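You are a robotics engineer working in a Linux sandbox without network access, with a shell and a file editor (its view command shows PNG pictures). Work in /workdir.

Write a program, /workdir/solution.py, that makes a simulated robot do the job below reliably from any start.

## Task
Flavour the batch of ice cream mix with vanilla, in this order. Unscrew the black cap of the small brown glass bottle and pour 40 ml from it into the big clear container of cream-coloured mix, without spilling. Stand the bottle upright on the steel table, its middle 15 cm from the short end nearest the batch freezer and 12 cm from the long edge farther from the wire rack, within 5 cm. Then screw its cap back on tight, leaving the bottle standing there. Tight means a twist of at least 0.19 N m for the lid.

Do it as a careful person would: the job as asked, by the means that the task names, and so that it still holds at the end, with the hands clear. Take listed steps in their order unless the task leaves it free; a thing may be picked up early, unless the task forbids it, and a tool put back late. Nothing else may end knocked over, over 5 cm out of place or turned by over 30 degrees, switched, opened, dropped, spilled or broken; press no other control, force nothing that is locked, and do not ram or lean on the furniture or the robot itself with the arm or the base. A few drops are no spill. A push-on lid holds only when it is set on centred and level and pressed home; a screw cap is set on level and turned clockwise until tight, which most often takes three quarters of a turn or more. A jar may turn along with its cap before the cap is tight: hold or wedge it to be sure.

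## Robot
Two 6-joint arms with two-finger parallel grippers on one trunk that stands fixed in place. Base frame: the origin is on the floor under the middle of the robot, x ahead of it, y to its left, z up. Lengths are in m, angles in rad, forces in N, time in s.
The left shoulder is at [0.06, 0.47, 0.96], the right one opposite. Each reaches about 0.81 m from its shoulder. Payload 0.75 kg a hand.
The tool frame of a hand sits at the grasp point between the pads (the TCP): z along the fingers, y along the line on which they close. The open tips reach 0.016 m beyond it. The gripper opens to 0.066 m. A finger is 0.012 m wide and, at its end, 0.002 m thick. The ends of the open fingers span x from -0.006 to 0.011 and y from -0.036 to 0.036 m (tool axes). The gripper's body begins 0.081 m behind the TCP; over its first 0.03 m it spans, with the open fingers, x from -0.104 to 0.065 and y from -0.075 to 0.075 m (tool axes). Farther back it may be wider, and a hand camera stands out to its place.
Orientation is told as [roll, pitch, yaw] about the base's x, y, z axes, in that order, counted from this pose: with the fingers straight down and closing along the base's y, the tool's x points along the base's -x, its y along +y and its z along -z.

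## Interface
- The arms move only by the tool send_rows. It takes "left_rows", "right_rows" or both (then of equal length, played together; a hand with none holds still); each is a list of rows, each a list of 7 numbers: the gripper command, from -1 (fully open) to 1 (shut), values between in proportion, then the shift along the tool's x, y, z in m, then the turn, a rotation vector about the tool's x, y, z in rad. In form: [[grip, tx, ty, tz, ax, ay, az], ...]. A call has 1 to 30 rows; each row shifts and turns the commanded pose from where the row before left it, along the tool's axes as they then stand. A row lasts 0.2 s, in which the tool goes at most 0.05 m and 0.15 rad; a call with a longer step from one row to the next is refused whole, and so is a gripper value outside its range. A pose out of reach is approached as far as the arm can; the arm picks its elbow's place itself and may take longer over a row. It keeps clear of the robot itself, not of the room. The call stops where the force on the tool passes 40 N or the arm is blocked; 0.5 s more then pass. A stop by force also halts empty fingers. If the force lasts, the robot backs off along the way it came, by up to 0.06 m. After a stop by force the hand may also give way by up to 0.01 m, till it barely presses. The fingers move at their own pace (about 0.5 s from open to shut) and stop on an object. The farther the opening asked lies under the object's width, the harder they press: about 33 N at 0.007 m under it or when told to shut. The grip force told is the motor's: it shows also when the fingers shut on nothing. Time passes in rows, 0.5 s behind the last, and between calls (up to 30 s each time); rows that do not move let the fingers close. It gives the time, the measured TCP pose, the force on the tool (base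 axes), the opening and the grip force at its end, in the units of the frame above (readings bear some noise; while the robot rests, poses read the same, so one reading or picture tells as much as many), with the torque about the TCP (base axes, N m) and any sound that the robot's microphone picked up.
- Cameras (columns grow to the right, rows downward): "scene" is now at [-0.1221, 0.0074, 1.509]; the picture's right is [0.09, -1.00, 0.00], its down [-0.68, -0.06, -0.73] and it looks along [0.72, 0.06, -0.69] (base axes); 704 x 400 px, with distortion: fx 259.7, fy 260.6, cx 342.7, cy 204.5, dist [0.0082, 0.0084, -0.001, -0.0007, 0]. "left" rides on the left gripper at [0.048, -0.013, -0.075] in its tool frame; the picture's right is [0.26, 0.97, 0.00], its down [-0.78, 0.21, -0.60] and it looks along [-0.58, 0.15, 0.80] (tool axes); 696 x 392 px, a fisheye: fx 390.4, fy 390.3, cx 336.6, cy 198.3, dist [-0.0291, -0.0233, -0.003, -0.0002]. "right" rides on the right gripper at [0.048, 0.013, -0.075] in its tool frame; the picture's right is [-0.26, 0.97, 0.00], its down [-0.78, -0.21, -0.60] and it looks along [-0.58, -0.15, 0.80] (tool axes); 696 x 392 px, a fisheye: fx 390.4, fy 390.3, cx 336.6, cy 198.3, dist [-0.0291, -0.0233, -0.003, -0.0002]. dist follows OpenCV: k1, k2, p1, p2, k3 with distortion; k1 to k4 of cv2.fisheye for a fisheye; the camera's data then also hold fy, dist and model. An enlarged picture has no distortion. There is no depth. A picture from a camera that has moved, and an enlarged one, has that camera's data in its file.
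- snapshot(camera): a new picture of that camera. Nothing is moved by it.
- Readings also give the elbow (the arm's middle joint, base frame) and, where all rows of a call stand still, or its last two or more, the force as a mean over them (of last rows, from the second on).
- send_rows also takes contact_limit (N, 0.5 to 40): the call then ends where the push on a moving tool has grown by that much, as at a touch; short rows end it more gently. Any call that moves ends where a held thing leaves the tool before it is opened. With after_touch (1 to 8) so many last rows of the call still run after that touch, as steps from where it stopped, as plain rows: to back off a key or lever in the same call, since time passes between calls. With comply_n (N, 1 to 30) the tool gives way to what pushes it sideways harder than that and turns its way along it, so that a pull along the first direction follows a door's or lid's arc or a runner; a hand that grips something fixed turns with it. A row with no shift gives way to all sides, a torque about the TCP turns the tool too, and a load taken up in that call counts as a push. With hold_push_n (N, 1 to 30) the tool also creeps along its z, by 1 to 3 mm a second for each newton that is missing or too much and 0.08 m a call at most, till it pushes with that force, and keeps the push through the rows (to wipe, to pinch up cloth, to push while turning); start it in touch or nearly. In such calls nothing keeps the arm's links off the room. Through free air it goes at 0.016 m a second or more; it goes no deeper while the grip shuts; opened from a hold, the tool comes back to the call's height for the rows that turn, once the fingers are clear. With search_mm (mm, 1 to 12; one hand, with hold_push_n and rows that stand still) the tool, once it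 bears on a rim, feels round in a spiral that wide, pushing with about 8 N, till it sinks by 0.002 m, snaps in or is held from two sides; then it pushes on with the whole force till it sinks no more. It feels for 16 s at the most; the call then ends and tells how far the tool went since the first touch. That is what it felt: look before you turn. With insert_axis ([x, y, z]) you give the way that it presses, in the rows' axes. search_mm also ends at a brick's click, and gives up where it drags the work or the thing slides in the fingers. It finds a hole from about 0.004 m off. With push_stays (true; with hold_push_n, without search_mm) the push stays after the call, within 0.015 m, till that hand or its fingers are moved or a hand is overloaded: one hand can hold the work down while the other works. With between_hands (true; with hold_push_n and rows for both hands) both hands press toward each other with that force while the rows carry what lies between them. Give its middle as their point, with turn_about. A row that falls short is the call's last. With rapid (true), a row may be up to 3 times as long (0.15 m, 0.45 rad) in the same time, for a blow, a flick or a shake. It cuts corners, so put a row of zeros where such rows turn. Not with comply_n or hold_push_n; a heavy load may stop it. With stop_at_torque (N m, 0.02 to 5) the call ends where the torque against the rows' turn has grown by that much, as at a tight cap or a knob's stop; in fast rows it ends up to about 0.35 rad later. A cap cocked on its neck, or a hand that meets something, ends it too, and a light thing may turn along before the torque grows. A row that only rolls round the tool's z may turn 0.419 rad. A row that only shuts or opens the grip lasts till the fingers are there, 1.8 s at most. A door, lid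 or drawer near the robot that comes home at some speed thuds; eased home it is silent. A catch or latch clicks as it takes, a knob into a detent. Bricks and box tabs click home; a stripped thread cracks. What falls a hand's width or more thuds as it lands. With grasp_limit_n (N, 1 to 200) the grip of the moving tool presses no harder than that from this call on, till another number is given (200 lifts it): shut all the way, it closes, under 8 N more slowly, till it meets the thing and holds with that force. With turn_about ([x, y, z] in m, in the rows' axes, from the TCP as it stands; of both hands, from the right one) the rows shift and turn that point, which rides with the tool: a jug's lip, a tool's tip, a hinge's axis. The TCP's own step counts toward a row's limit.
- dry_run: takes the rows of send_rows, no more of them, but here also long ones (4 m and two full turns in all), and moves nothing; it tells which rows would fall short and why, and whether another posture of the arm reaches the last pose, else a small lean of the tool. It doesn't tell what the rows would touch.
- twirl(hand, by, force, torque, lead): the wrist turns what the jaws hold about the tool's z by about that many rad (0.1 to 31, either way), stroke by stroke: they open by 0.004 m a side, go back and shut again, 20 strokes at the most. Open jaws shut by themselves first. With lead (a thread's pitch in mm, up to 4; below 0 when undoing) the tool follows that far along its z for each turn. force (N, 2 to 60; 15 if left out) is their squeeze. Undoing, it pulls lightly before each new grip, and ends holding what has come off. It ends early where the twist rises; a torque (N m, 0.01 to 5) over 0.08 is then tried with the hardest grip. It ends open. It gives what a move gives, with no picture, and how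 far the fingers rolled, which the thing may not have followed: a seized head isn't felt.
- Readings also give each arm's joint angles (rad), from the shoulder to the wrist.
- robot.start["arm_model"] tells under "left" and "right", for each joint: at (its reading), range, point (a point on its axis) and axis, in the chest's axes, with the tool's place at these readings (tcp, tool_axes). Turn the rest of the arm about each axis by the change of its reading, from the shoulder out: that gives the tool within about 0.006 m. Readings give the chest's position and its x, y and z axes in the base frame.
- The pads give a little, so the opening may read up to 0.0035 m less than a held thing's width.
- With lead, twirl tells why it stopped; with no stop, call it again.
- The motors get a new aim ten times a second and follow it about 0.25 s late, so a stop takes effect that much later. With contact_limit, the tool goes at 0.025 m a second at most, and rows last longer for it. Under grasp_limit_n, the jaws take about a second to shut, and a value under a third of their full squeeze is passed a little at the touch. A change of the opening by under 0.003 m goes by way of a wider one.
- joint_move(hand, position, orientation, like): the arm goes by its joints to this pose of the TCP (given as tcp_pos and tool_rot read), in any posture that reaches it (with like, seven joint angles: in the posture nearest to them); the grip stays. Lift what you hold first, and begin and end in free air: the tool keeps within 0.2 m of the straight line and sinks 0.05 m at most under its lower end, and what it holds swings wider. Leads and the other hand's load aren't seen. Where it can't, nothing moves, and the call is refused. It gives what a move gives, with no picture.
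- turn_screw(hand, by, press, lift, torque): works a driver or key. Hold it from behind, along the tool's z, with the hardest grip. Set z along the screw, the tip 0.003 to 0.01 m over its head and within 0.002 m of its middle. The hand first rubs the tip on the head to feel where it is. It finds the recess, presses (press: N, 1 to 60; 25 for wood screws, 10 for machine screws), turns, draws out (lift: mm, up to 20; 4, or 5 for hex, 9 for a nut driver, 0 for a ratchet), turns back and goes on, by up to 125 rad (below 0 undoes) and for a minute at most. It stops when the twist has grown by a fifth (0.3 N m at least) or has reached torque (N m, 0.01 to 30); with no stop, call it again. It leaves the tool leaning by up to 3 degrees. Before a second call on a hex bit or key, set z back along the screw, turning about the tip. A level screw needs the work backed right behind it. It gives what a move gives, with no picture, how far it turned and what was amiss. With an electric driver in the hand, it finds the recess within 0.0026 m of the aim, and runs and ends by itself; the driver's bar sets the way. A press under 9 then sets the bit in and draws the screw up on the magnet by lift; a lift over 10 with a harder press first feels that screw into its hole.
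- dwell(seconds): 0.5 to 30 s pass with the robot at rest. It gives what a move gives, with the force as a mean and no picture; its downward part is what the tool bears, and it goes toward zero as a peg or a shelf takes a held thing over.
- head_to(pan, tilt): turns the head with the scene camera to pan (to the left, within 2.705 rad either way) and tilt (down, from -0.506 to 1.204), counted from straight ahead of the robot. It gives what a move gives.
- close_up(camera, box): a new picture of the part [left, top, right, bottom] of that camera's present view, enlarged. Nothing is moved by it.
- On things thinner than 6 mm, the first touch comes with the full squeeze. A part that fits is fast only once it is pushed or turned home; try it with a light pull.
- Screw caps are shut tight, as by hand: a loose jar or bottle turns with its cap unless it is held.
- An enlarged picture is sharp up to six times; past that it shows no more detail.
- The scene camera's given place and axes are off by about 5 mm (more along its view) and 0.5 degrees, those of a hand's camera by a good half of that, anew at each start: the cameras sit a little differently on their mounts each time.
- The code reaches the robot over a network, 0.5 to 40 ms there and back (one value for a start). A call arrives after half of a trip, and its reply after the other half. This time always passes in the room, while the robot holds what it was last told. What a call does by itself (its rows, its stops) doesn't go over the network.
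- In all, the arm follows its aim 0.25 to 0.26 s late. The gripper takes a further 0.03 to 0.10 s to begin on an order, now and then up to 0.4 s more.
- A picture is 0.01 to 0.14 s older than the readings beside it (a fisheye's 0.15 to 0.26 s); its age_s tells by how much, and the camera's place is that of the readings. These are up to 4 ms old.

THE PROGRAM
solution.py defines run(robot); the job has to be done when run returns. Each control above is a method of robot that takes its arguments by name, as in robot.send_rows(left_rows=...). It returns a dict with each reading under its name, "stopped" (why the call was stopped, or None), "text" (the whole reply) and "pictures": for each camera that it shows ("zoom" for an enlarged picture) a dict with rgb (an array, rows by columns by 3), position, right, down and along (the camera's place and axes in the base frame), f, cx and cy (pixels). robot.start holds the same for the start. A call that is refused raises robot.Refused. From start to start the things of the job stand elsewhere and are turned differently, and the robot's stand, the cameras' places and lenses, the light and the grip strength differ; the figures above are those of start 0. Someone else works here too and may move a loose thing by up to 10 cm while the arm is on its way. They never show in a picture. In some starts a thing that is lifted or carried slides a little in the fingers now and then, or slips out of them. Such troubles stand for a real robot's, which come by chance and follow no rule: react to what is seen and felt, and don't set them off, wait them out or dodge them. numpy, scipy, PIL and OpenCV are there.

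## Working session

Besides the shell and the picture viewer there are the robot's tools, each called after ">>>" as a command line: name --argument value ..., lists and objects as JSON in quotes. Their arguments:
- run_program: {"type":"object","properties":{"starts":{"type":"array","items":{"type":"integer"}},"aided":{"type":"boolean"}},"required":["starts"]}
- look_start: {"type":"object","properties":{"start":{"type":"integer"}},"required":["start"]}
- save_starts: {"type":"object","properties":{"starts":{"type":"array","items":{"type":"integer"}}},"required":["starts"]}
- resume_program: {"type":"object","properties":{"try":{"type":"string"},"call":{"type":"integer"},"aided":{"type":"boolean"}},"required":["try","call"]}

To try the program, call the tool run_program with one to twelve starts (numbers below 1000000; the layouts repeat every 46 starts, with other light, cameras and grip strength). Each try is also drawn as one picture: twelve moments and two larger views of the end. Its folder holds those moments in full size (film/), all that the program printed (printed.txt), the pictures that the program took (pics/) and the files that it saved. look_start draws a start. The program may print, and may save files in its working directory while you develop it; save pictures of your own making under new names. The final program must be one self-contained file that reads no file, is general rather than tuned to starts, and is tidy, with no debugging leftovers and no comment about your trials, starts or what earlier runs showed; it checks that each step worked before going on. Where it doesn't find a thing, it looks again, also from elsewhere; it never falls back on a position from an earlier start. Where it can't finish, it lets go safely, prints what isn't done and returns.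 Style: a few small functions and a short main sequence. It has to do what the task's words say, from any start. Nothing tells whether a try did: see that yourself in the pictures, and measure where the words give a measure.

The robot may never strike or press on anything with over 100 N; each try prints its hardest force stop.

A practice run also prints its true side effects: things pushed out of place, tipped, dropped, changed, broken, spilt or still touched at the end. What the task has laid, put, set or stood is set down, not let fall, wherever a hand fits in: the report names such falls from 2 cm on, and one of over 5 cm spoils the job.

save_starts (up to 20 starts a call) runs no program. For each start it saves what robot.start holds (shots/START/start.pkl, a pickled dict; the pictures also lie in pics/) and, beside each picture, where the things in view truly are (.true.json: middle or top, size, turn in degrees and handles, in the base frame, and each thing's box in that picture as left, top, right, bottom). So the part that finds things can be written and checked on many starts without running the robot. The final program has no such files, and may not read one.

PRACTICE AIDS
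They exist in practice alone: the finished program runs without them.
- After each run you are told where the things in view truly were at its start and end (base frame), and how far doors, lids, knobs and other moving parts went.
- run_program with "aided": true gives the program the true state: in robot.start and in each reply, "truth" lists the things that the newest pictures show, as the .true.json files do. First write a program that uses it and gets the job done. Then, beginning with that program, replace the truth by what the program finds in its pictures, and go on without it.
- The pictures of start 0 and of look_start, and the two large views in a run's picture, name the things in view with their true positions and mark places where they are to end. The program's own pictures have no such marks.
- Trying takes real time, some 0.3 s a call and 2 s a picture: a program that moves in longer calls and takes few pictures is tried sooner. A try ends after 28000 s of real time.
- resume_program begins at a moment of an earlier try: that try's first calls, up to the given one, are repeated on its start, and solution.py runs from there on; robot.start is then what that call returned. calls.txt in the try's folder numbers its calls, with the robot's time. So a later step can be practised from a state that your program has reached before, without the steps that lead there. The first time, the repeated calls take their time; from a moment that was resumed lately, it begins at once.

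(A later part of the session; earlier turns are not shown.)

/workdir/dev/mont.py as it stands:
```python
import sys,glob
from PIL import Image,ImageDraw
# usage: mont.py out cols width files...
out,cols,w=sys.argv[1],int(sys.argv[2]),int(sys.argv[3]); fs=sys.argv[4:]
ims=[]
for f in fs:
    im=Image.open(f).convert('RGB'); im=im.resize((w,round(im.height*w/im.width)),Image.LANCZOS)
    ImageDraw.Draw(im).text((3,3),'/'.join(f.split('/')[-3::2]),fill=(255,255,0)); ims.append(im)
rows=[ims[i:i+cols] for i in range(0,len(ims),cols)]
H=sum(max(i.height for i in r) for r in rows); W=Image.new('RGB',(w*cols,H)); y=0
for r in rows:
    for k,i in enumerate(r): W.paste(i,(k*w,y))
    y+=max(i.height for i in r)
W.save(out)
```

View /workdir/runs/040_start46/film.png

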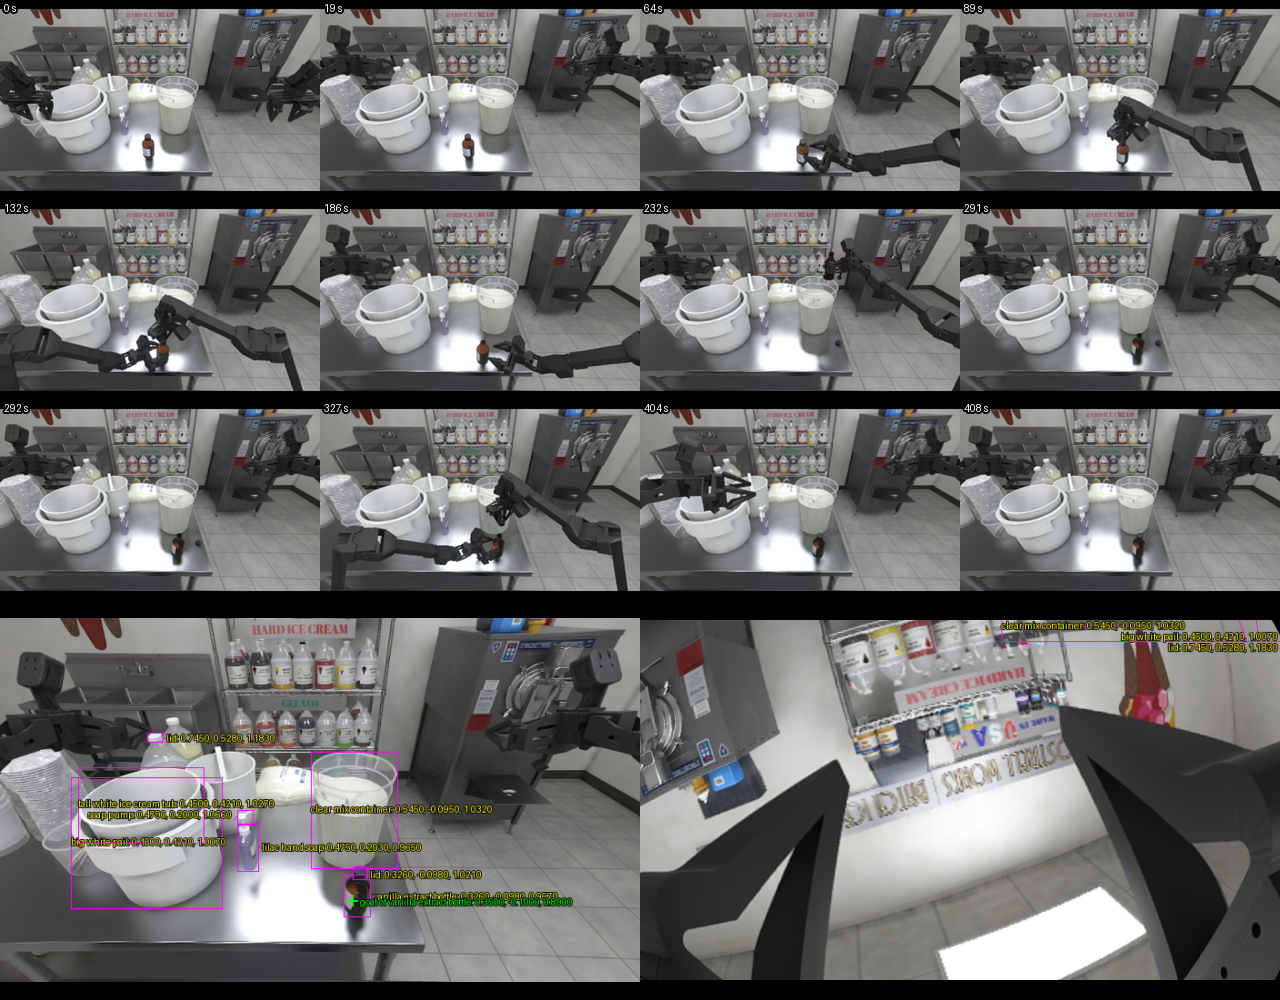

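>>> run_program --starts '[34,35,36,37,38,39,40,41,42,43,44,45]'

```text
start 34: the program ran to its end; ended at 504 s after 402 calls; force stops 1, the hardest at 40 N; side effects: none; picture: runs/041_start34/film.png
truly, at the start (base frame, m): vanilla extract bottle middle [0.565, 0.039, 0.957], turned 175.0 degrees; clear mix container middle [0.603, -0.211, 1.032], turned -131.0 degrees
truly, at the end (base frame, m): vanilla extract bottle middle [0.411, -0.088, 0.957], turned 145.0 degrees; clear mix container middle [0.603, -0.211, 1.032], turned -131.0 degrees; prep table right end top [0.983, 0.12, 0.89], turned -135.0 degrees; lid middle [0.411, -0.088, 1.021], turned -136.0 degrees
truly, parts that move: soap pump slides from 0 (shut) to 13 (open) mm: -0 at the start, -0 to -0 on the way, -0 at the end
Could not unscrew the cap: what the left hand held has slipped.
Poured 38 ml; the bottle stands at its place, its cap tight.

start 35: the program ran to its end; ended at 421 s after 335 calls; force stops 0; side effects: none; picture: runs/041_start35/film.png
truly, at the start (base frame, m): vanilla extract bottle middle [0.286, 0.083, 0.957], turned 100.0 degrees; clear mix container middle [0.589, -0.145, 1.032], turned 15.0 degrees; big white pail middle [0.45, 0.371, 1.007], turned -20.0 degrees; tall white ice cream tub middle [0.45, 0.371, 1.027], turned -90.0 degrees; white tasting spoon middle [0.471, 0.611, 0.951], turned -50.0 degrees; white tasting spoon middle [0.48, 0.628, 0.946], turned -58.0 degrees; caramel-stained tasting spoon middle [0.491, 0.636, 0.943], turned -66.0 degrees; tub of tasting spoons middle [0.49, 0.638, 0.946], turned -90.0 degrees; white tasting spoon middle [0.504, 0.639, 0.946], turned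 -74.0 degrees; white tasting spoon middle [0.524, 0.635, 0.952], turned -81.0 degrees; soap pump middle [0.479, 0.15, 1.066], slid to -0.0 (shut 0.0, open 0.013); lid middle [0.286, 0.083, 1.021], turned 100.0 degrees; lilac hand soap middle [0.475, 0.153, 0.965], turned 2.0 degrees; lid middle [0.745, 0.478, 1.183], turned -80.0 degrees
truly, at the end (base frame, m): vanilla extract bottle middle [0.348, -0.148, 0.957], turned 137.0 degrees; clear mix container middle [0.589, -0.145, 1.032], turned 15.0 degrees; big white pail middle [0.45, 0.371, 1.007], turned -20.0 degrees; tall white ice cream tub middle [0.45, 0.371, 1.027], turned -90.0 degrees; soap pump middle [0.479, 0.15, 1.066], slid to -0.0 (shut 0.0, open 0.013); lid middle [0.745, 0.478, 1.183], turned -80.0 degrees; lid middle [0.348, -0.148, 1.021], turned 158.0 degrees; lilac hand soap middle [0.475, 0.153, 0.965], turned 2.0 degrees; white spatula middle [0.716, 0.271, 1.011], turned -70.0 degrees
truly, parts that move: soap pump slides from 0 (shut) to 13 (open) mm: -0 at the start, -0 to -0 on the way, -0 at the end
Poured 42 ml; the bottle stands at its place, its cap tight.

start 36: the program ran to its end; ended at 377 s after 291 calls; force stops 0; side effects: none; picture: runs/041_start36/film.png
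truly, at the start (base frame, m): vanilla extract bottle middle [0.343, 0.103, 0.957], turned 82.0 degrees; clear mix container middle [0.562, 0.124, 1.032], turned 65.0 degrees; soap pump middle [0.479, 0.35, 1.066], slid to -0.0 (shut 0.0, open 0.013); big white pail middle [0.45, 0.571, 1.007], turned -20.0 degrees; tall white ice cream tub middle [0.45, 0.571, 1.027], turned -90.0 degrees; lilac hand soap middle [0.475, 0.353, 0.965], turned 2.0 degrees; lid middle [0.343, 0.103, 1.021], turned 82.0 degrees; white spatula middle [0.716, 0.471, 1.011], turned -70.0 degrees; short white ice cream tub middle [0.7, 0.465, 0.998], turned -90.0 degrees
truly, at the end (base frame, m): vanilla extract bottle middle [0.346, 0.058, 0.957], turned 30.0 degrees; clear mix container middle [0.562, 0.124, 1.032], turned 65.0 degrees; soap pump middle [0.479, 0.35, 1.066], slid to -0.0 (shut 0.0, open 0.013); lilac hand soap middle [0.475, 0.353, 0.965], turned 2.0 degrees; big white pail middle [0.45, 0.571, 1.007], turned -20.0 degrees; tall white ice cream tub middle [0.45, 0.571, 1.027], turned -90.0 degrees; lid middle [0.346, 0.058, 1.021], turned 93.0 degrees
truly, parts that move: soap pump slides from 0 (shut) to 13 (open) mm: -0 at the start, -0 to -0 on the way, -0 at the end
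Poured 39 ml; the bottle stands at its place, its cap tight.

start 37: the program ran to its end; ended at 448 s after 346 calls; force stops 0; side effects: none; picture: runs/041_start37/film.png
truly, at the start (base frame, m): vanilla extract bottle middle [0.319, -0.007, 0.957], turned -75.0 degrees; clear mix container middle [0.56, -0.193, 1.032], turned 74.0 degrees; big white pail middle [0.45, 0.321, 1.007], turned -20.0 degrees; tall white ice cream tub middle [0.45, 0.321, 1.027], turned -90.0 degrees; white tasting spoon middle [0.471, 0.561, 0.951], turned -50.0 degrees; white tasting spoon middle [0.48, 0.578, 0.946], turned -58.0 degrees; caramel-stained tasting spoon middle [0.491, 0.586, 0.943], turned -66.0 degrees; tub of tasting spoons middle [0.49, 0.588, 0.946], turned -90.0 degrees; white tasting spoon middle [0.504, 0.589, 0.946], turned -74.0 degrees; white tasting spoon middle [0.524, 0.585, 0.952], turned -81.0 degrees; soap pump middle [0.479, 0.1, 1.066], slid to -0.0 (shut 0.0, open 0.013); lid middle [0.745, 0.428, 1.183], turned -80.0 degrees
truly, at the end (base frame, m): vanilla extract bottle middle [0.337, -0.205, 0.957], turned -175.0 degrees; clear mix container middle [0.56, -0.193, 1.032], turned 74.0 degrees; big white pail middle [0.45, 0.321, 1.007], turned -20.0 degrees; tall white ice cream tub middle [0.45, 0.321, 1.027], turned -90.0 degrees; lid middle [0.337, -0.205, 1.021], turned -167.0 degrees; lid middle [0.745, 0.428, 1.183], turned -80.0 degrees; soap pump middle [0.479, 0.1, 1.066], slid to -0.0 (shut 0.0, open 0.013); white tasting spoon middle [0.471, 0.561, 0.951], turned -50.0 degrees
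truly, parts that move: soap pump slides from 0 (shut) to 13 (open) mm: -0 at the start, -0 to -0 on the way, -0 at the end
Poured 44 ml; the bottle stands at its place, its cap tight.

start 38: the program ran to its end; ended at 554 s after 433 calls; force stops 0; side effects: none; picture: runs/041_start38/film.png
truly, at the start (base frame, m): vanilla extract bottle middle [0.294, -0.047, 0.957], turned -22.0 degrees; clear mix container middle [0.59, -0.271, 1.032], turned -24.0 degrees; white tasting spoon middle [0.471, 0.511, 0.951], turned -50.0 degrees; white tasting spoon middle [0.48, 0.528, 0.946], turned -58.0 degrees; big white pail middle [0.45, 0.271, 1.007], turned -20.0 degrees; tall white ice cream tub middle [0.45, 0.271, 1.027], turned -90.0 degrees; caramel-stained tasting spoon middle [0.491, 0.536, 0.943], turned -66.0 degrees; tub of tasting spoons middle [0.49, 0.538, 0.946], turned -90.0 degrees; white tasting spoon middle [0.504, 0.539, 0.946], turned -74.0 degrees; white tasting spoon middle [0.524, 0.535, 0.952], turned -81.0 degrees; sealed sleeve of tub lids middle [0.645, 0.705, 1.038], turned -66.0 degrees; lid middle [0.294, -0.047, 1.021], turned -22.0 degrees
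truly, at the end (base frame, m): vanilla extract bottle middle [0.345, -0.222, 0.957], turned 144.0 degrees; clear mix container middle [0.59, -0.271, 1.032], turned -24.0 degrees; big white pail middle [0.45, 0.271, 1.007], turned -20.0 degrees; lid middle [0.345, -0.222, 1.021], turned 136.0 degrees; tall white ice cream tub middle [0.45, 0.271, 1.027], turned -90.0 degrees; lid middle [0.745, 0.378, 1.183], turned -80.0 degrees; soap pump middle [0.479, 0.05, 1.066], slid to -0.0 (shut 0.0, open 0.013); white tasting spoon middle [0.471, 0.511, 0.951], turned -50.0 degrees; white tasting spoon middle [0.48, 0.528, 0.946], turned -58.0 degrees; caramel-stained tasting spoon middle [0.491, 0.536, 0.943], turned -66.0 degrees; tub of tasting spoons middle [0.49, 0.538, 0.946], turned -90.0 degrees
truly, parts that move: soap pump slides from 0 (shut) to 13 (open) mm: -0 at the start, -0 to -0 on the way, -0 at the end
Poured 39 ml; the bottle stands at its place, its cap tight.

start 39: the program ran to its end; ended at 419 s after 331 calls; force stops 0; side effects: none; picture: runs/041_start39/film.png
truly, at the start (base frame, m): vanilla extract bottle middle [0.263, 0.03, 0.957], turned 15.0 degrees; clear mix container middle [0.545, -0.099, 1.032], turned -106.0 degrees; big white pail middle [0.45, 0.371, 1.007], turned -20.0 degrees; tall white ice cream tub middle [0.45, 0.371, 1.027], turned -90.0 degrees; white tasting spoon middle [0.471, 0.611, 0.951], turned -50.0 degrees; white tasting spoon middle [0.48, 0.628, 0.946], turned -58.0 degrees; caramel-stained tasting spoon middle [0.491, 0.636, 0.943], turned -66.0 degrees; tub of tasting spoons middle [0.49, 0.638, 0.946], turned -90.0 degrees; white tasting spoon middle [0.504, 0.639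, 0.946], turned -74.0 degrees; white tasting spoon middle [0.524, 0.635, 0.952], turned -81.0 degrees; soap pump middle [0.479, 0.15, 1.066], slid to -0.0 (shut 0.0, open 0.013); lilac hand soap middle [0.475, 0.153, 0.965], turned 2.0 degrees; lid middle [0.745, 0.478, 1.183], turned -80.0 degrees
truly, at the end (base frame, m): vanilla extract bottle middle [0.317, -0.133, 0.957], turned 135.0 degrees; clear mix container middle [0.545, -0.099, 1.032], turned -106.0 degrees; big white pail middle [0.45, 0.371, 1.007], turned -20.0 degrees; tall white ice cream tub middle [0.45, 0.371, 1.027], turned -90.0 degrees; soap pump middle [0.479, 0.15, 1.066], slid to -0.0 (shut 0.0, open 0.013); lid middle [0.745, 0.478, 1.183], turned -80.0 degrees; lid middle [0.317, -0.133, 1.021], turned -92.0 degrees; lilac hand soap middle [0.475, 0.153, 0.965], turned 2.0 degrees
truly, parts that move: soap pump slides from 0 (shut) to 13 (open) mm: -0 at the start, -0 to -0 on the way, -0 at the end
Poured 42 ml; the bottle stands at its place, its cap tight.

start 40: the program ran to its end; ended at 418 s after 322 calls; force stops 0; side effects: none; picture: runs/041_start40/film.png
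truly, at the start (base frame, m): vanilla extract bottle middle [0.571, 0.085, 0.957], turned -53.0 degrees; clear mix container middle [0.648, -0.246, 1.032], turned -45.0 degrees
truly, at the end (base frame, m): vanilla extract bottle middle [0.406, -0.088, 0.957], turned 173.0 degrees; clear mix container middle [0.648, -0.246, 1.032], turned -45.0 degrees; prep table right end top [0.983, 0.12, 0.89], turned -135.0 degrees; lid middle [0.406, -0.088, 1.021], turned -169.0 degrees
truly, parts that move: soap pump slides from 0 (shut) to 13 (open) mm: -0 at the start, -0 to -0 on the way, -0 at the end
Poured 39 ml; the bottle stands at its place, its cap tight.

start 41: the program ran to its end; ended at 476 s after 371 calls; force stops 0; side effects: none; picture: runs/041_start41/film.png
truly, at the start (base frame, m): vanilla extract bottle middle [0.39, 0.234, 0.957], turned -174.0 degrees; clear mix container middle [0.566, 0.124, 1.032], turned 5.0 degrees; big white pail middle [0.5, 0.521, 1.007], turned -20.0 degrees; tall white ice cream tub middle [0.5, 0.521, 1.027], turned -90.0 degrees; lid middle [0.39, 0.234, 1.021], turned -174.0 degrees; soap pump middle [0.529, 0.3, 1.066], slid to -0.0 (shut 0.0, open 0.013); lilac hand soap middle [0.525, 0.303, 0.965], turned 2.0 degrees; white tasting spoon middle [0.53, 0.778, 0.946], turned -58.0 degrees
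truly, at the end (base frame, m): vanilla extract bottle middle [0.382, 0.026, 0.957], turned 48.0 degrees; clear mix container middle [0.566, 0.124, 1.032], turned 6.0 degrees; soap pump middle [0.529, 0.3, 1.066], slid to -0.0 (shut 0.0, open 0.013); big white pail middle [0.5, 0.521, 1.007], turned -20.0 degrees; tall white ice cream tub middle [0.5, 0.521, 1.027], turned -90.0 degrees; lilac hand soap middle [0.525, 0.303, 0.965], turned 2.0 degrees
truly, parts that move: soap pump slides from 0 (shut) to 13 (open) mm: -0 at the start, -0 to -0 on the way, -0 at the end
Poured 38 ml; the bottle stands at its place, its cap tight.

start 42: the program ran to its end; ended at 405 s after 320 calls; force stops 0; side effects: none; picture: runs/041_start42/film.png
truly, at the start (base frame, m): vanilla extract bottle middle [0.273, 0.0, 0.957], turned 82.0 degrees; clear mix container middle [0.532, -0.1, 1.032], turned 13.0 degrees; big white pail middle [0.45, 0.321, 1.007], turned -20.0 degrees; tall white ice cream tub middle [0.45, 0.321, 1.027], turned -90.0 degrees; white tasting spoon middle [0.471, 0.561, 0.951], turned -50.0 degrees; white tasting spoon middle [0.48, 0.578, 0.946], turned -58.0 degrees; caramel-stained tasting spoon middle [0.491, 0.586, 0.943], turned -66.0 degrees; tub of tasting spoons middle [0.49, 0.588, 0.946], turned -90.0 degrees; white tasting spoon middle [0.504, 0.589, 0.946], turned -74.0 degrees; white tasting spoon middle [0.524, 0.585, 0.952], turned -81.0 degrees; soap pump middle [0.479, 0.1, 1.066], slid to -0.0 (shut 0.0, open 0.013); lid middle [0.745, 0.428, 1.183], turned -80.0 degrees
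truly, at the end (base frame, m): vanilla extract bottle middle [0.337, -0.212, 0.957], turned 132.0 degrees; clear mix container middle [0.532, -0.1, 1.032], turned 13.0 degrees; big white pail middle [0.45, 0.321, 1.007], turned -20.0 degrees; tall white ice cream tub middle [0.45, 0.321, 1.027], turned -90.0 degrees; lid middle [0.337, -0.212, 1.021], turned -135.0 degrees; lid middle [0.745, 0.428, 1.183], turned -80.0 degrees; soap pump middle [0.479, 0.1, 1.066], slid to -0.0 (shut 0.0, open 0.013)
truly, parts that move: soap pump slides from 0 (shut) to 13 (open) mm: -0 at the start, -0 to -0 on the way, -0 at the end
Poured 39 ml; the bottle stands at its place, its cap tight.

start 43: the program ran to its end; ended at 433 s after 338 calls; force stops 0; side effects: none; picture: runs/041_start43/film.png
truly, at the start (base frame, m): vanilla extract bottle middle [0.434, 0.032, 0.957], turned 68.0 degrees; clear mix container middle [0.611, -0.177, 1.032], turned 166.0 degrees; big white pail middle [0.5, 0.321, 1.007], turned -20.0 degrees; tall white ice cream tub middle [0.5, 0.321, 1.027], turned -90.0 degrees; white tasting spoon middle [0.521, 0.561, 0.951], turned -50.0 degrees; white tasting spoon middle [0.53, 0.578, 0.946], turned -58.0 degrees; caramel-stained tasting spoon middle [0.541, 0.586, 0.943], turned -66.0 degrees; tub of tasting spoons middle [0.54, 0.588, 0.946], turned -90.0 degrees; white tasting spoon middle [0.554, 0.589, 0.946], turned -74.0 degrees; white tasting spoon middle [0.574, 0.585, 0.952], turned -81.0 degrees; soap pump middle [0.529, 0.1, 1.066], slid to -0.0 (shut 0.0, open 0.013)
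truly, at the end (base frame, m): vanilla extract bottle middle [0.382, -0.201, 0.957], turned 106.0 degrees; clear mix container middle [0.611, -0.177, 1.032], turned 166.0 degrees; lid middle [0.382, -0.201, 1.021], turned -145.0 degrees; big white pail middle [0.5, 0.321, 1.007], turned -20.0 degrees; tall white ice cream tub middle [0.5, 0.321, 1.027], turned -90.0 degrees; soap pump middle [0.529, 0.1, 1.066], slid to -0.0 (shut 0.0, open 0.013); lid middle [0.795, 0.428, 1.183], turned -80.0 degrees
truly, parts that move: soap pump slides from 0 (shut) to 13 (open) mm: -0 at the start, -0 to -0 on the way, -0 at the end
Poured 40 ml; the bottle stands at its place, its cap tight.

start 44: the program ran to its end; ended at 402 s after 311 calls; force stops 0; side effects: none; picture: runs/041_start44/film.png
truly, at the start (base frame, m): vanilla extract bottle middle [0.312, 0.099, 0.957], turned 180.0 degrees; clear mix container middle [0.569, -0.141, 1.032], turned 135.0 degrees; big white pail middle [0.45, 0.371, 1.007], turned -20.0 degrees; tall white ice cream tub middle [0.45, 0.371, 1.027], turned -90.0 degrees; white tasting spoon middle [0.471, 0.611, 0.951], turned -50.0 degrees; white tasting spoon middle [0.48, 0.628, 0.946], turned -58.0 degrees; caramel-stained tasting spoon middle [0.491, 0.636, 0.943], turned -66.0 degrees; tub of tasting spoons middle [0.49, 0.638, 0.946], turned -90.0 degrees; white tasting spoon middle [0.504, 0.639, 0.946], turned -74.0 degrees; white tasting spoon middle [0.524, 0.635, 0.952], turned -81.0 degrees; soap pump middle [0.479, 0.15, 1.066], slid to -0.0 (shut 0.0, open 0.013); lid middle [0.312, 0.099, 1.021], turned 180.0 degrees; lilac hand soap middle [0.475, 0.153, 0.965], turned 2.0 degrees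; lid middle [0.745, 0.478, 1.183], turned -80.0 degrees
truly, at the end (base frame, m): vanilla extract bottle middle [0.347, -0.15, 0.957], turned 159.0 degrees; clear mix container middle [0.569, -0.141, 1.032], turned 135.0 degrees; big white pail middle [0.45, 0.371, 1.007], turned -20.0 degrees; tall white ice cream tub middle [0.45, 0.371, 1.027], turned -90.0 degrees; soap pump middle [0.479, 0.15, 1.066], slid to -0.0 (shut 0.0, open 0.013); lid middle [0.347, -0.15, 1.021], turned 175.0 degrees; lid middle [0.745, 0.478, 1.183], turned -80.0 degrees; lilac hand soap middle [0.475, 0.153, 0.965], turned 2.0 degrees; white spatula middle [0.716, 0.271, 1.011], turned -70.0 degrees
truly, parts that move: soap pump slides from 0 (shut) to 13 (open) mm: -0 at the start, -0 to -0 on the way, -0 at the end
Poured 41 ml; the bottle stands at its place, its cap tight.

start 45: the program ran to its end; ended at 448 s after 346 calls; force stops 0; side effects: none; picture: runs/041_start45/film.png
truly, at the start (base frame, m): vanilla extract bottle middle [0.331, 0.059, 0.957], turned -94.0 degrees; clear mix container middle [0.595, -0.136, 1.032], turned -83.0 degrees; big white pail middle [0.5, 0.321, 1.007], turned -20.0 degrees; tall white ice cream tub middle [0.5, 0.321, 1.027], turned -90.0 degrees; white tasting spoon middle [0.521, 0.561, 0.951], turned -50.0 degrees; white tasting spoon middle [0.53, 0.578, 0.946], turned -58.0 degrees; caramel-stained tasting spoon middle [0.541, 0.586, 0.943], turned -66.0 degrees; tub of tasting spoons middle [0.54, 0.588, 0.946], turned -90.0 degrees; white tasting spoon middle [0.554, 0.589, 0.946], turned -74.0 degrees; white tasting spoon middle [0.574, 0.585, 0.952], turned -81.0 degrees; lid middle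 [0.331, 0.059, 1.021], turned -94.0 degrees; soap pump middle [0.529, 0.1, 1.066], slid to -0.0 (shut 0.0, open 0.013)
truly, at the end (base frame, m): vanilla extract bottle middle [0.374, -0.198, 0.957], turned 159.0 degrees; clear mix container middle [0.595, -0.136, 1.032], turned -82.0 degrees; big white pail middle [0.5, 0.321, 1.007], turned -20.0 degrees; lid middle [0.374, -0.198, 1.021], turned 152.0 degrees; tall white ice cream tub middle [0.5, 0.321, 1.027], turned -90.0 degrees; soap pump middle [0.529, 0.1, 1.066], slid to -0.0 (shut 0.0, open 0.013); lid middle [0.795, 0.428, 1.183], turned -80.0 degrees
truly, parts that move: soap pump slides from 0 (shut) to 13 (open) mm: -0 at the start, -0 to -0 on the way, -0 at the end
Poured 41 ml; the bottle stands at its place, its cap tight.
```

```bash
cd /workdir; cmp solution.py /tmp/sol_040.py && echo same; ls runs/041_start41 runs/041_start41/film; ls runs/041_start41/pics | tail -8; python3 - <<'E'
from PIL import Image, ImageDraw
out=Image.new('RGB',(1920,4*364))
for i,s in enumerate(range(34,46)):
    im=Image.open(f'/workdir/runs/041_start{s}/film.png').convert('RGB').crop((0,618,640,982))
    ImageDraw.Draw(im).text((5,5),f'start {s}',fill=(255,0,0))
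    out.paste(im,(i%3*640,i//3*364))
out.save('/tmp/ends.png')
E
```

```text
same
runs/041_start41:
calls.txt
film
film.png
pics
printed.txt
solution.py

runs/041_start41/film:
00_0s.png
01_30s.png
02_65s.png
03_104s.png
04_159s.png
05_189s.png
06_256s.png
07_295s.png
08_297s.png
09_370s.png
10_436s.png
11_476s.png
365_zoom.json
365_zoom.png
407_scene.json
407_scene.png
408_scene.json
408_scene.png
409_zoom.json
409_zoom.png
```

View /tmp/ends.png

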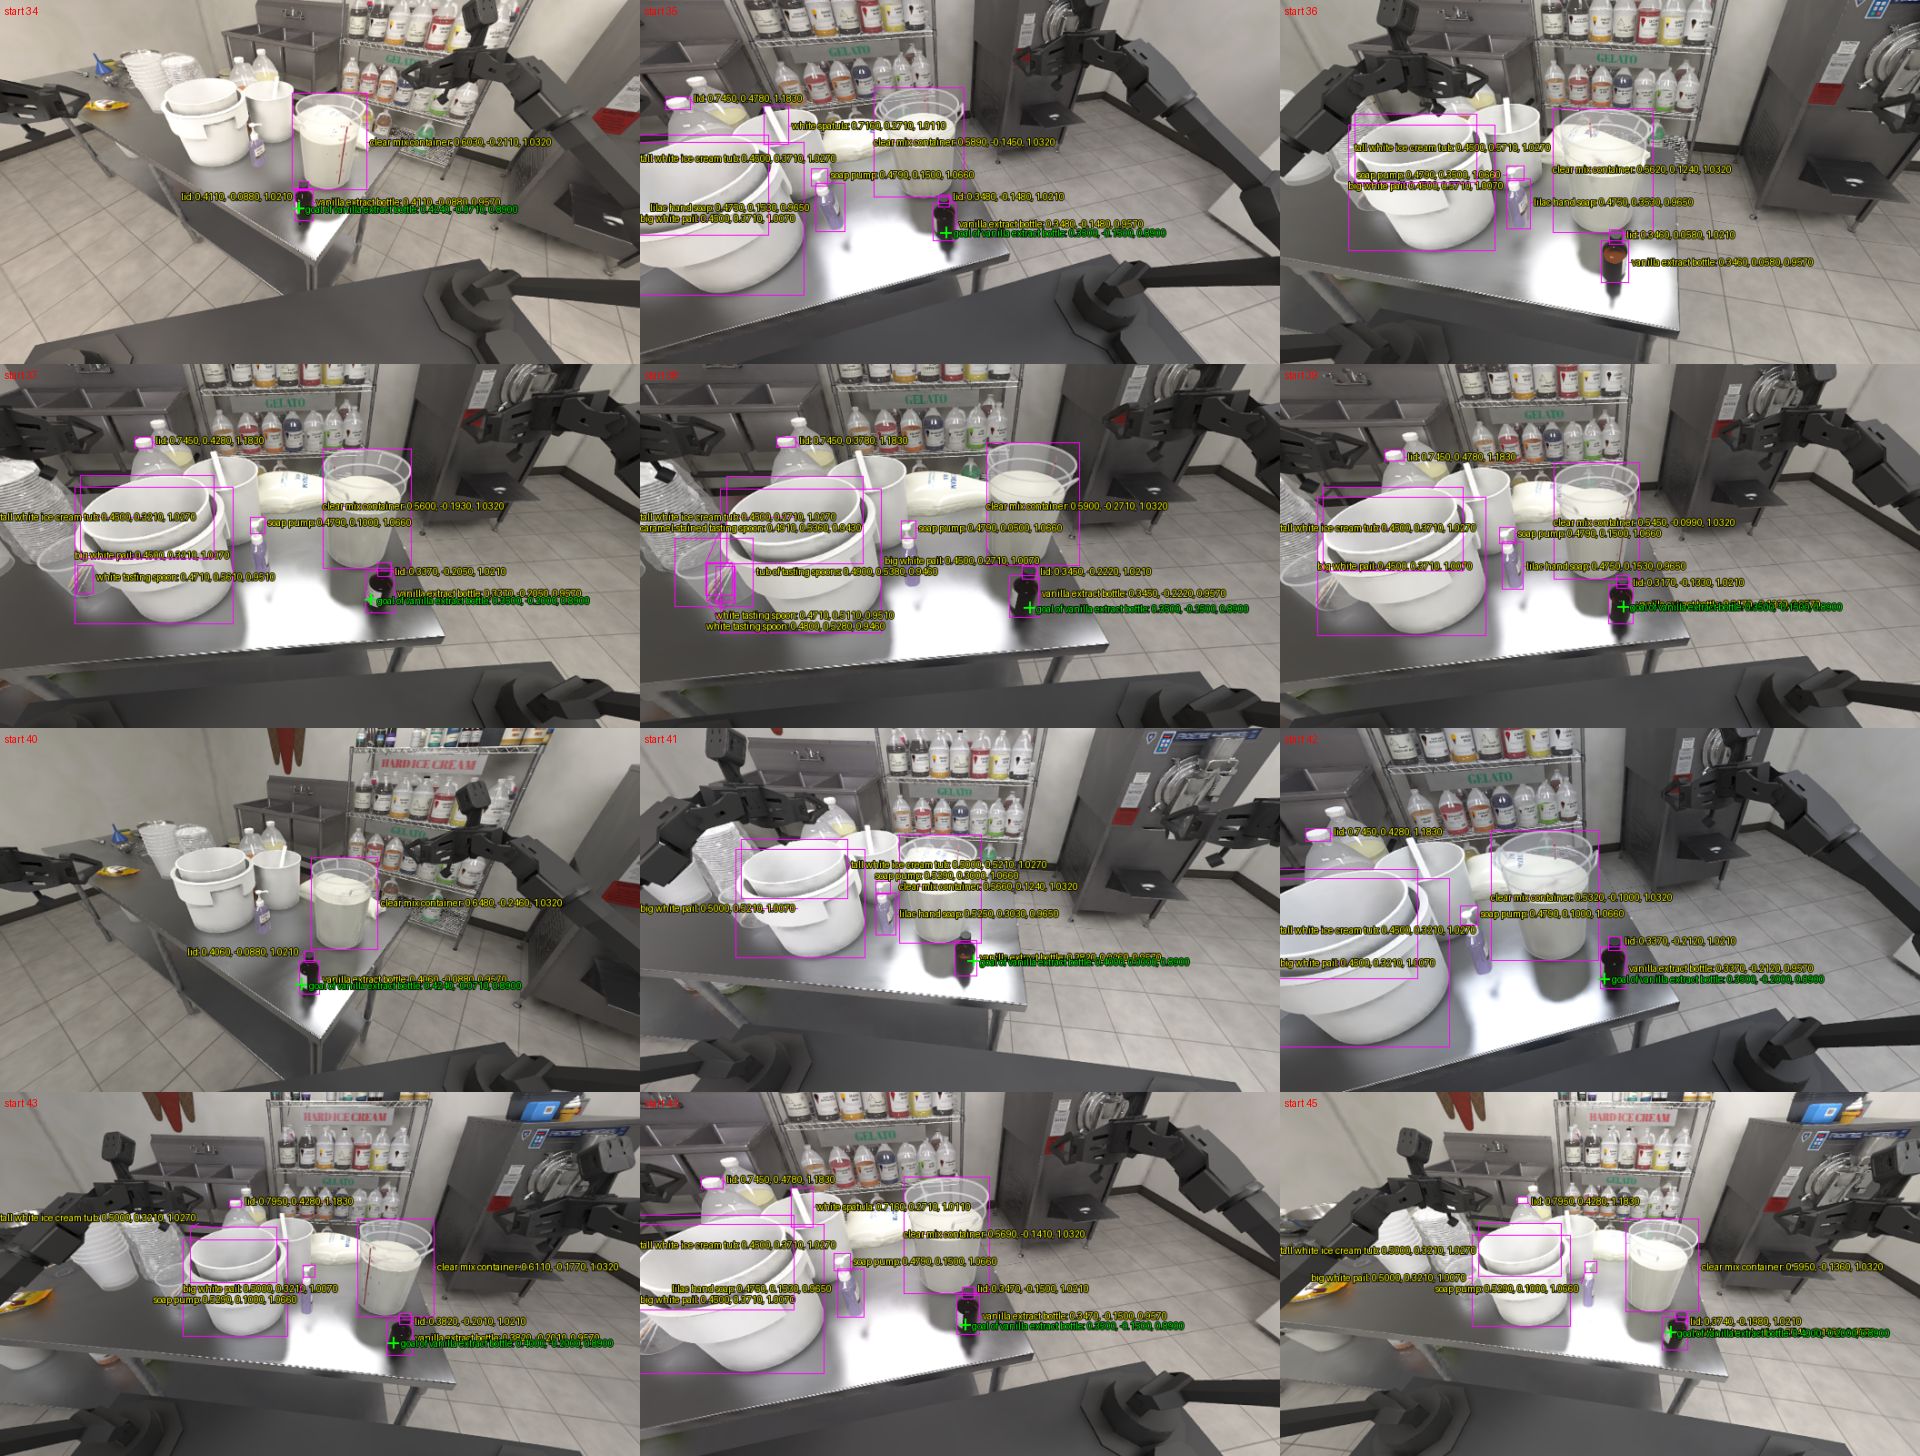

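View /workdir/runs/041_start41/film.png

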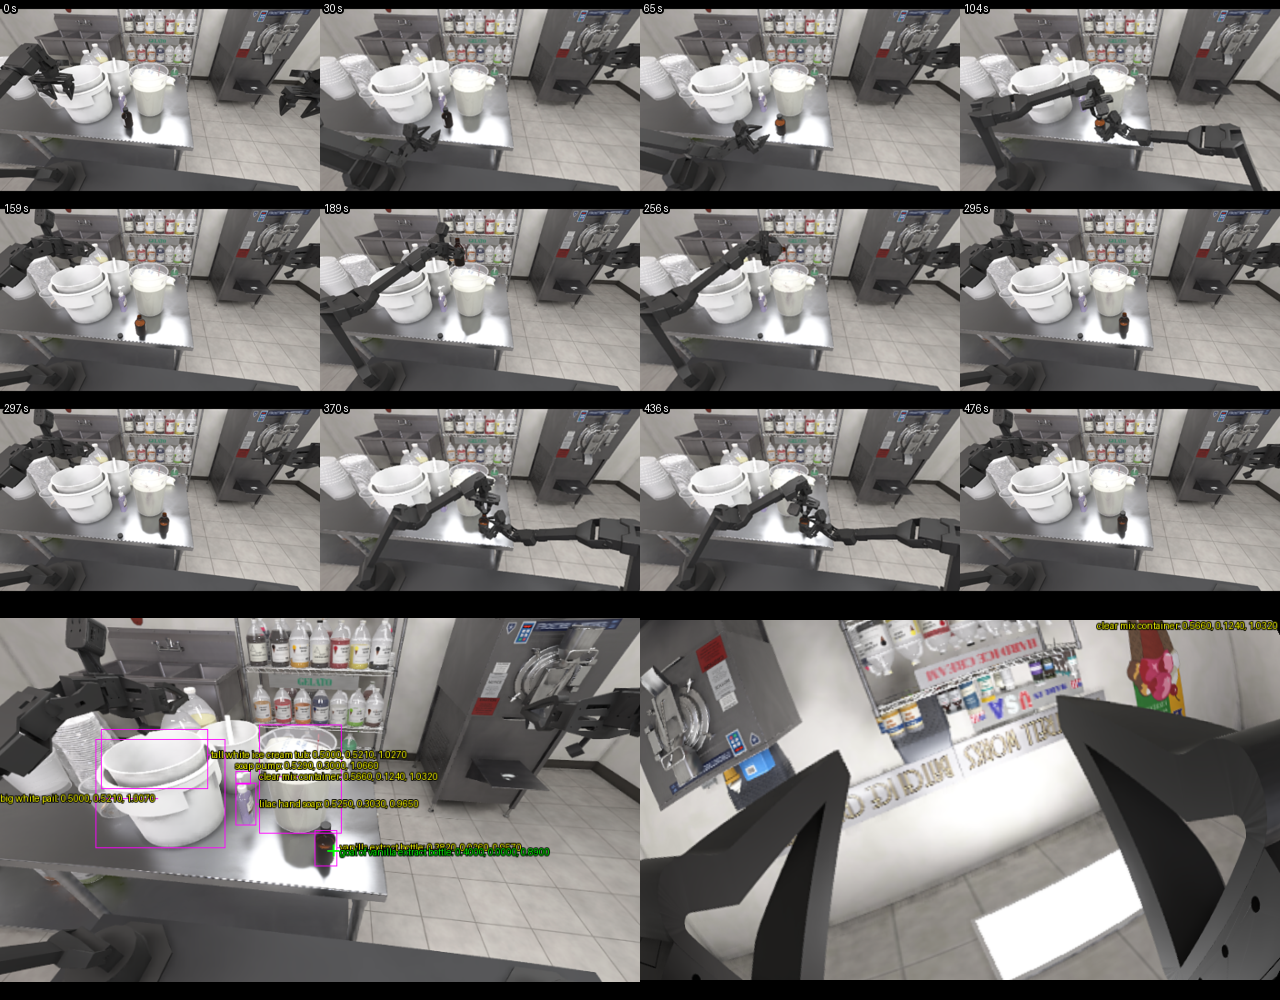

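```bash
cd /workdir; head -3 runs/041_start34/calls.txt | cut -c1-300; grep -n -i "stop\|thud\|crack" runs/041_start34/calls.txt | cut -c1-260 | head; sed -n 26,42p runs/041_start34/calls.txt | cut -c1-200; echo; tail -32 runs/041_start41/calls.txt | cut -c1-200; cat runs/041_start41/pics/409_zoom.json; F=""; for s in $(seq 34 45); do F="$F $(ls runs/041_start$s/pics/*_zoom.png | sort -V | tail -1)"; done; python3 - $F <<'E'
import sys,numpy as np
from PIL import Image, ImageDraw
out=Image.new('RGB',(6*300,2*420))
for i,p in enumerate(sys.argv[1:]):
    im=Image.open(p).convert('RGB'); im=Image.fromarray((255*(np.array(im)/255.)**.55).astype('uint8')); s=min(300/im.width,420/im.height); im=im.resize((int(im.width*s),int(im.height*s)))
    ImageDraw.Draw(im).text((4,4),p.split('/')[1][4:],fill=(255,0,0)); out.paste(im,(i%6*300,i//6*420))
out.save('/tmp/caps.png')
E
```

```text
1 1.4 s dwell
2 2.3 s send_rows
3 3.5 s joint_move
26 36.9 s dwell
27 36.9 s snapshot
28 38.8 s send_rows
29 39.8 s dwell
30 39.9 s snapshot
31 42.0 s send_rows
32 43.1 s send_rows
33 44.0 s send_rows
34 45.8 s send_rows
35 47.8 s send_rows
36 48.8 s dwell
37 49.7 s send_rows
38 50.6 s send_rows
39 51.6 s dwell
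40 51.7 s snapshot
41 62.3 s send_rows
42 63.4 s send_rows

340 435.9 s send_rows
341 437.1 s send_rows
342 439.7 s send_rows
343 441.4 s send_rows
344 442.3 s send_rows
345 443.2 s send_rows
346 444.4 s send_rows
347 448.0 s send_rows
348 448.7 s send_rows
349 449.4 s send_rows
350 450.2 s send_rows
351 451.0 s send_rows
352 451.7 s send_rows
353 452.4 s send_rows
354 453.4 s send_rows
355 454.1 s send_rows
356 455.1 s dwell
357 456.2 s send_rows
358 457.9 s send_rows
359 459.4 s joint_move
360 461.6 s joint_move
361 463.1 s joint_move
362 464.2 s send_rows
363 465.4 s send_rows
364 467.7 s send_rows
365 470.6 s send_rows
366 472.7 s joint_move
367 474.2 s joint_move
368 475.1 s send_rows
369 475.1 s snapshot
370 475.6 s snapshot
371 475.7 s close_up
{"position": [-0.1199, 0.0096, 1.5137], "right": [0.1101, -0.9939, 0.0], "down": [-0.6414, -0.071, -0.7639], "along": [0.7593, 0.0841, -0.6453], "f": 1700.0, "cx": 243.3, "cy": -73.9, "age_s": 0.098}
```

View /tmp/caps.png

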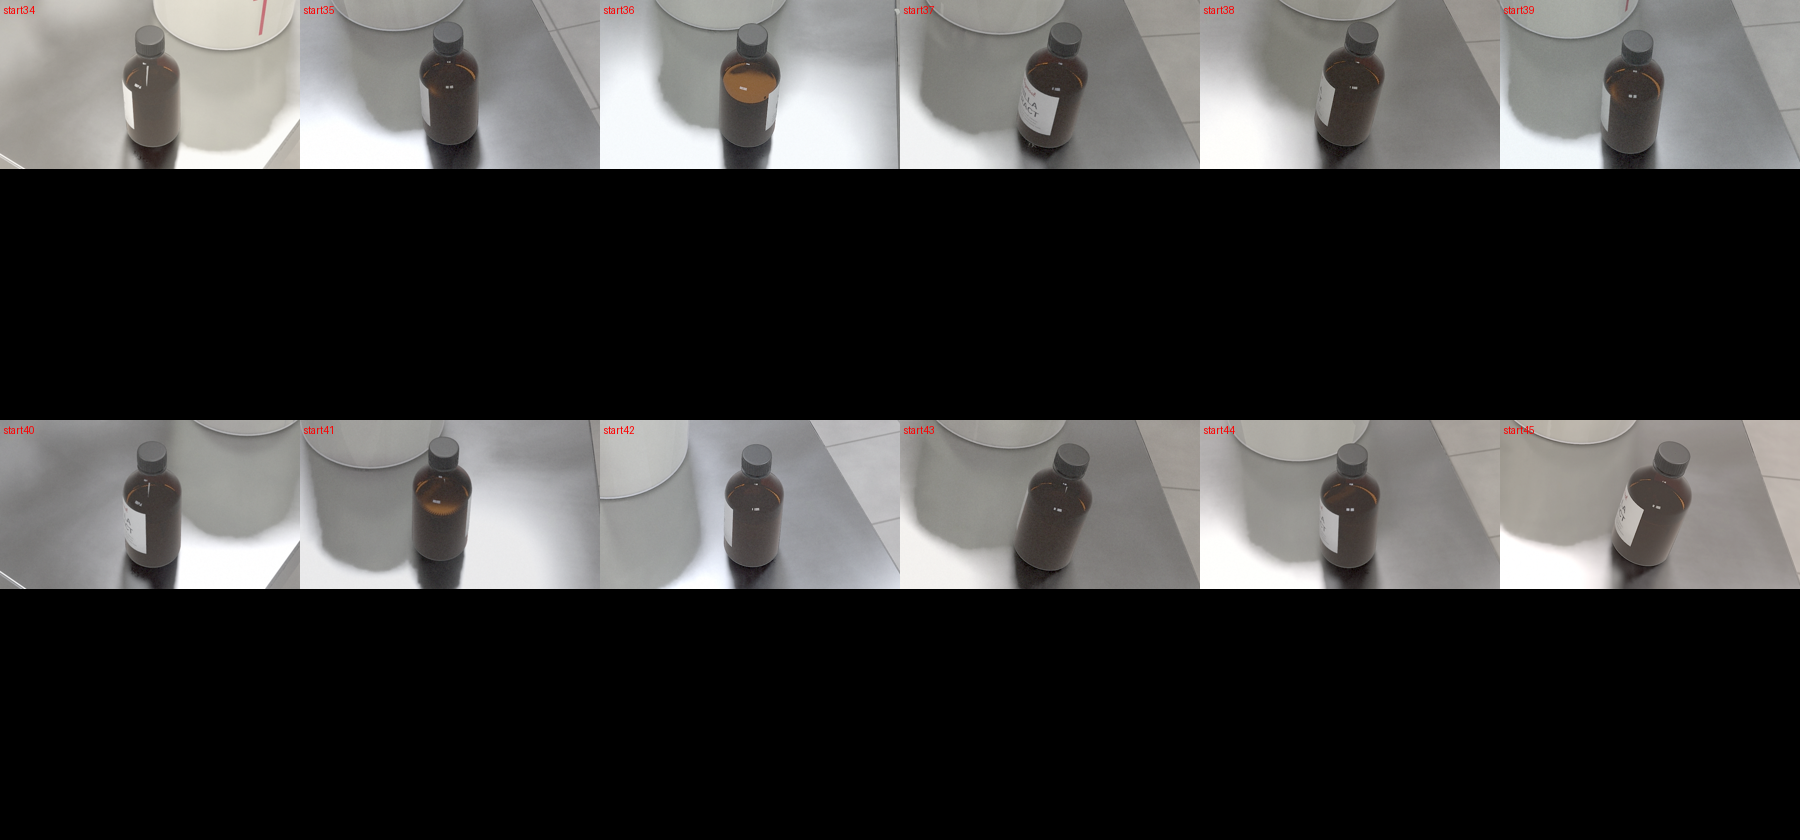

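```bash
cd /workdir; sed -n 42,64p runs/041_start34/calls.txt | tr '\n' ';'; echo; ls runs/041_start34/pics/*.png | sort -V | head -24 | xargs -n1 basename | tr '\n' ' '; echo; ls runs/041_start34/film; cat $(ls runs/041_start34/pics/*_left.json | sort -V | sed -n 2p); echo; python3 dev/mont.py /tmp/m.png 4 460 $(ls runs/041_start34/pics/*.png | sort -V | sed -n 7,18p)
```

```text
42 63.4 s send_rows;43 64.4 s dwell;44 64.5 s snapshot;45 66.6 s send_rows;46 67.7 s send_rows;47 68.6 s send_rows;48 69.7 s send_rows;49 71.1 s send_rows;50 72.4 s send_rows;51 73.1 s send_rows;52 74.2 s send_rows;53 76.7 s send_rows;54 79.7 s send_rows;55 81.6 s joint_move;56 82.8 s joint_move;57 83.7 s send_rows;58 84.6 s send_rows;59 84.6 s snapshot;60 84.7 s close_up;61 85.5 s snapshot;62 86.2 s snapshot;63 86.2 s close_up;64 87.9 s joint_move;
000_left.png 000_right.png 000_scene.png 014_scene.png 015_scene.png 016_scene.png 017_scene.png 018_zoom.png 027_left.png 032_left.png 035_left.png 047_left.png 052_left.png 070_scene.png 071_zoom.png 072_scene.png 073_scene.png 074_zoom.png 082_left.png 086_left.png 089_left.png 106_left.png 119_scene.png 120_scene.png 
00_0s.png
01_30s.png
02_85s.png
03_109s.png
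04_164s.png
05_237s.png
06_286s.png
07_331s.png
08_333s.png
09_370s.png
10_457s.png
11_504s.png
{"position": [0.4008, 0.152, 0.9543], "right": [0.6013, 0.7582, -0.2519], "down": [-0.1847, 0.4387, 0.8794], "along": [0.7773, -0.4823, 0.4038], "f": 390.4, "cx": 336.6, "cy": 198.3, "fy": 390.3, "dist": [-0.0291, -0.0233, -0.003, -0.0002], "model": "fisheye", "age_s": 0.191}
```

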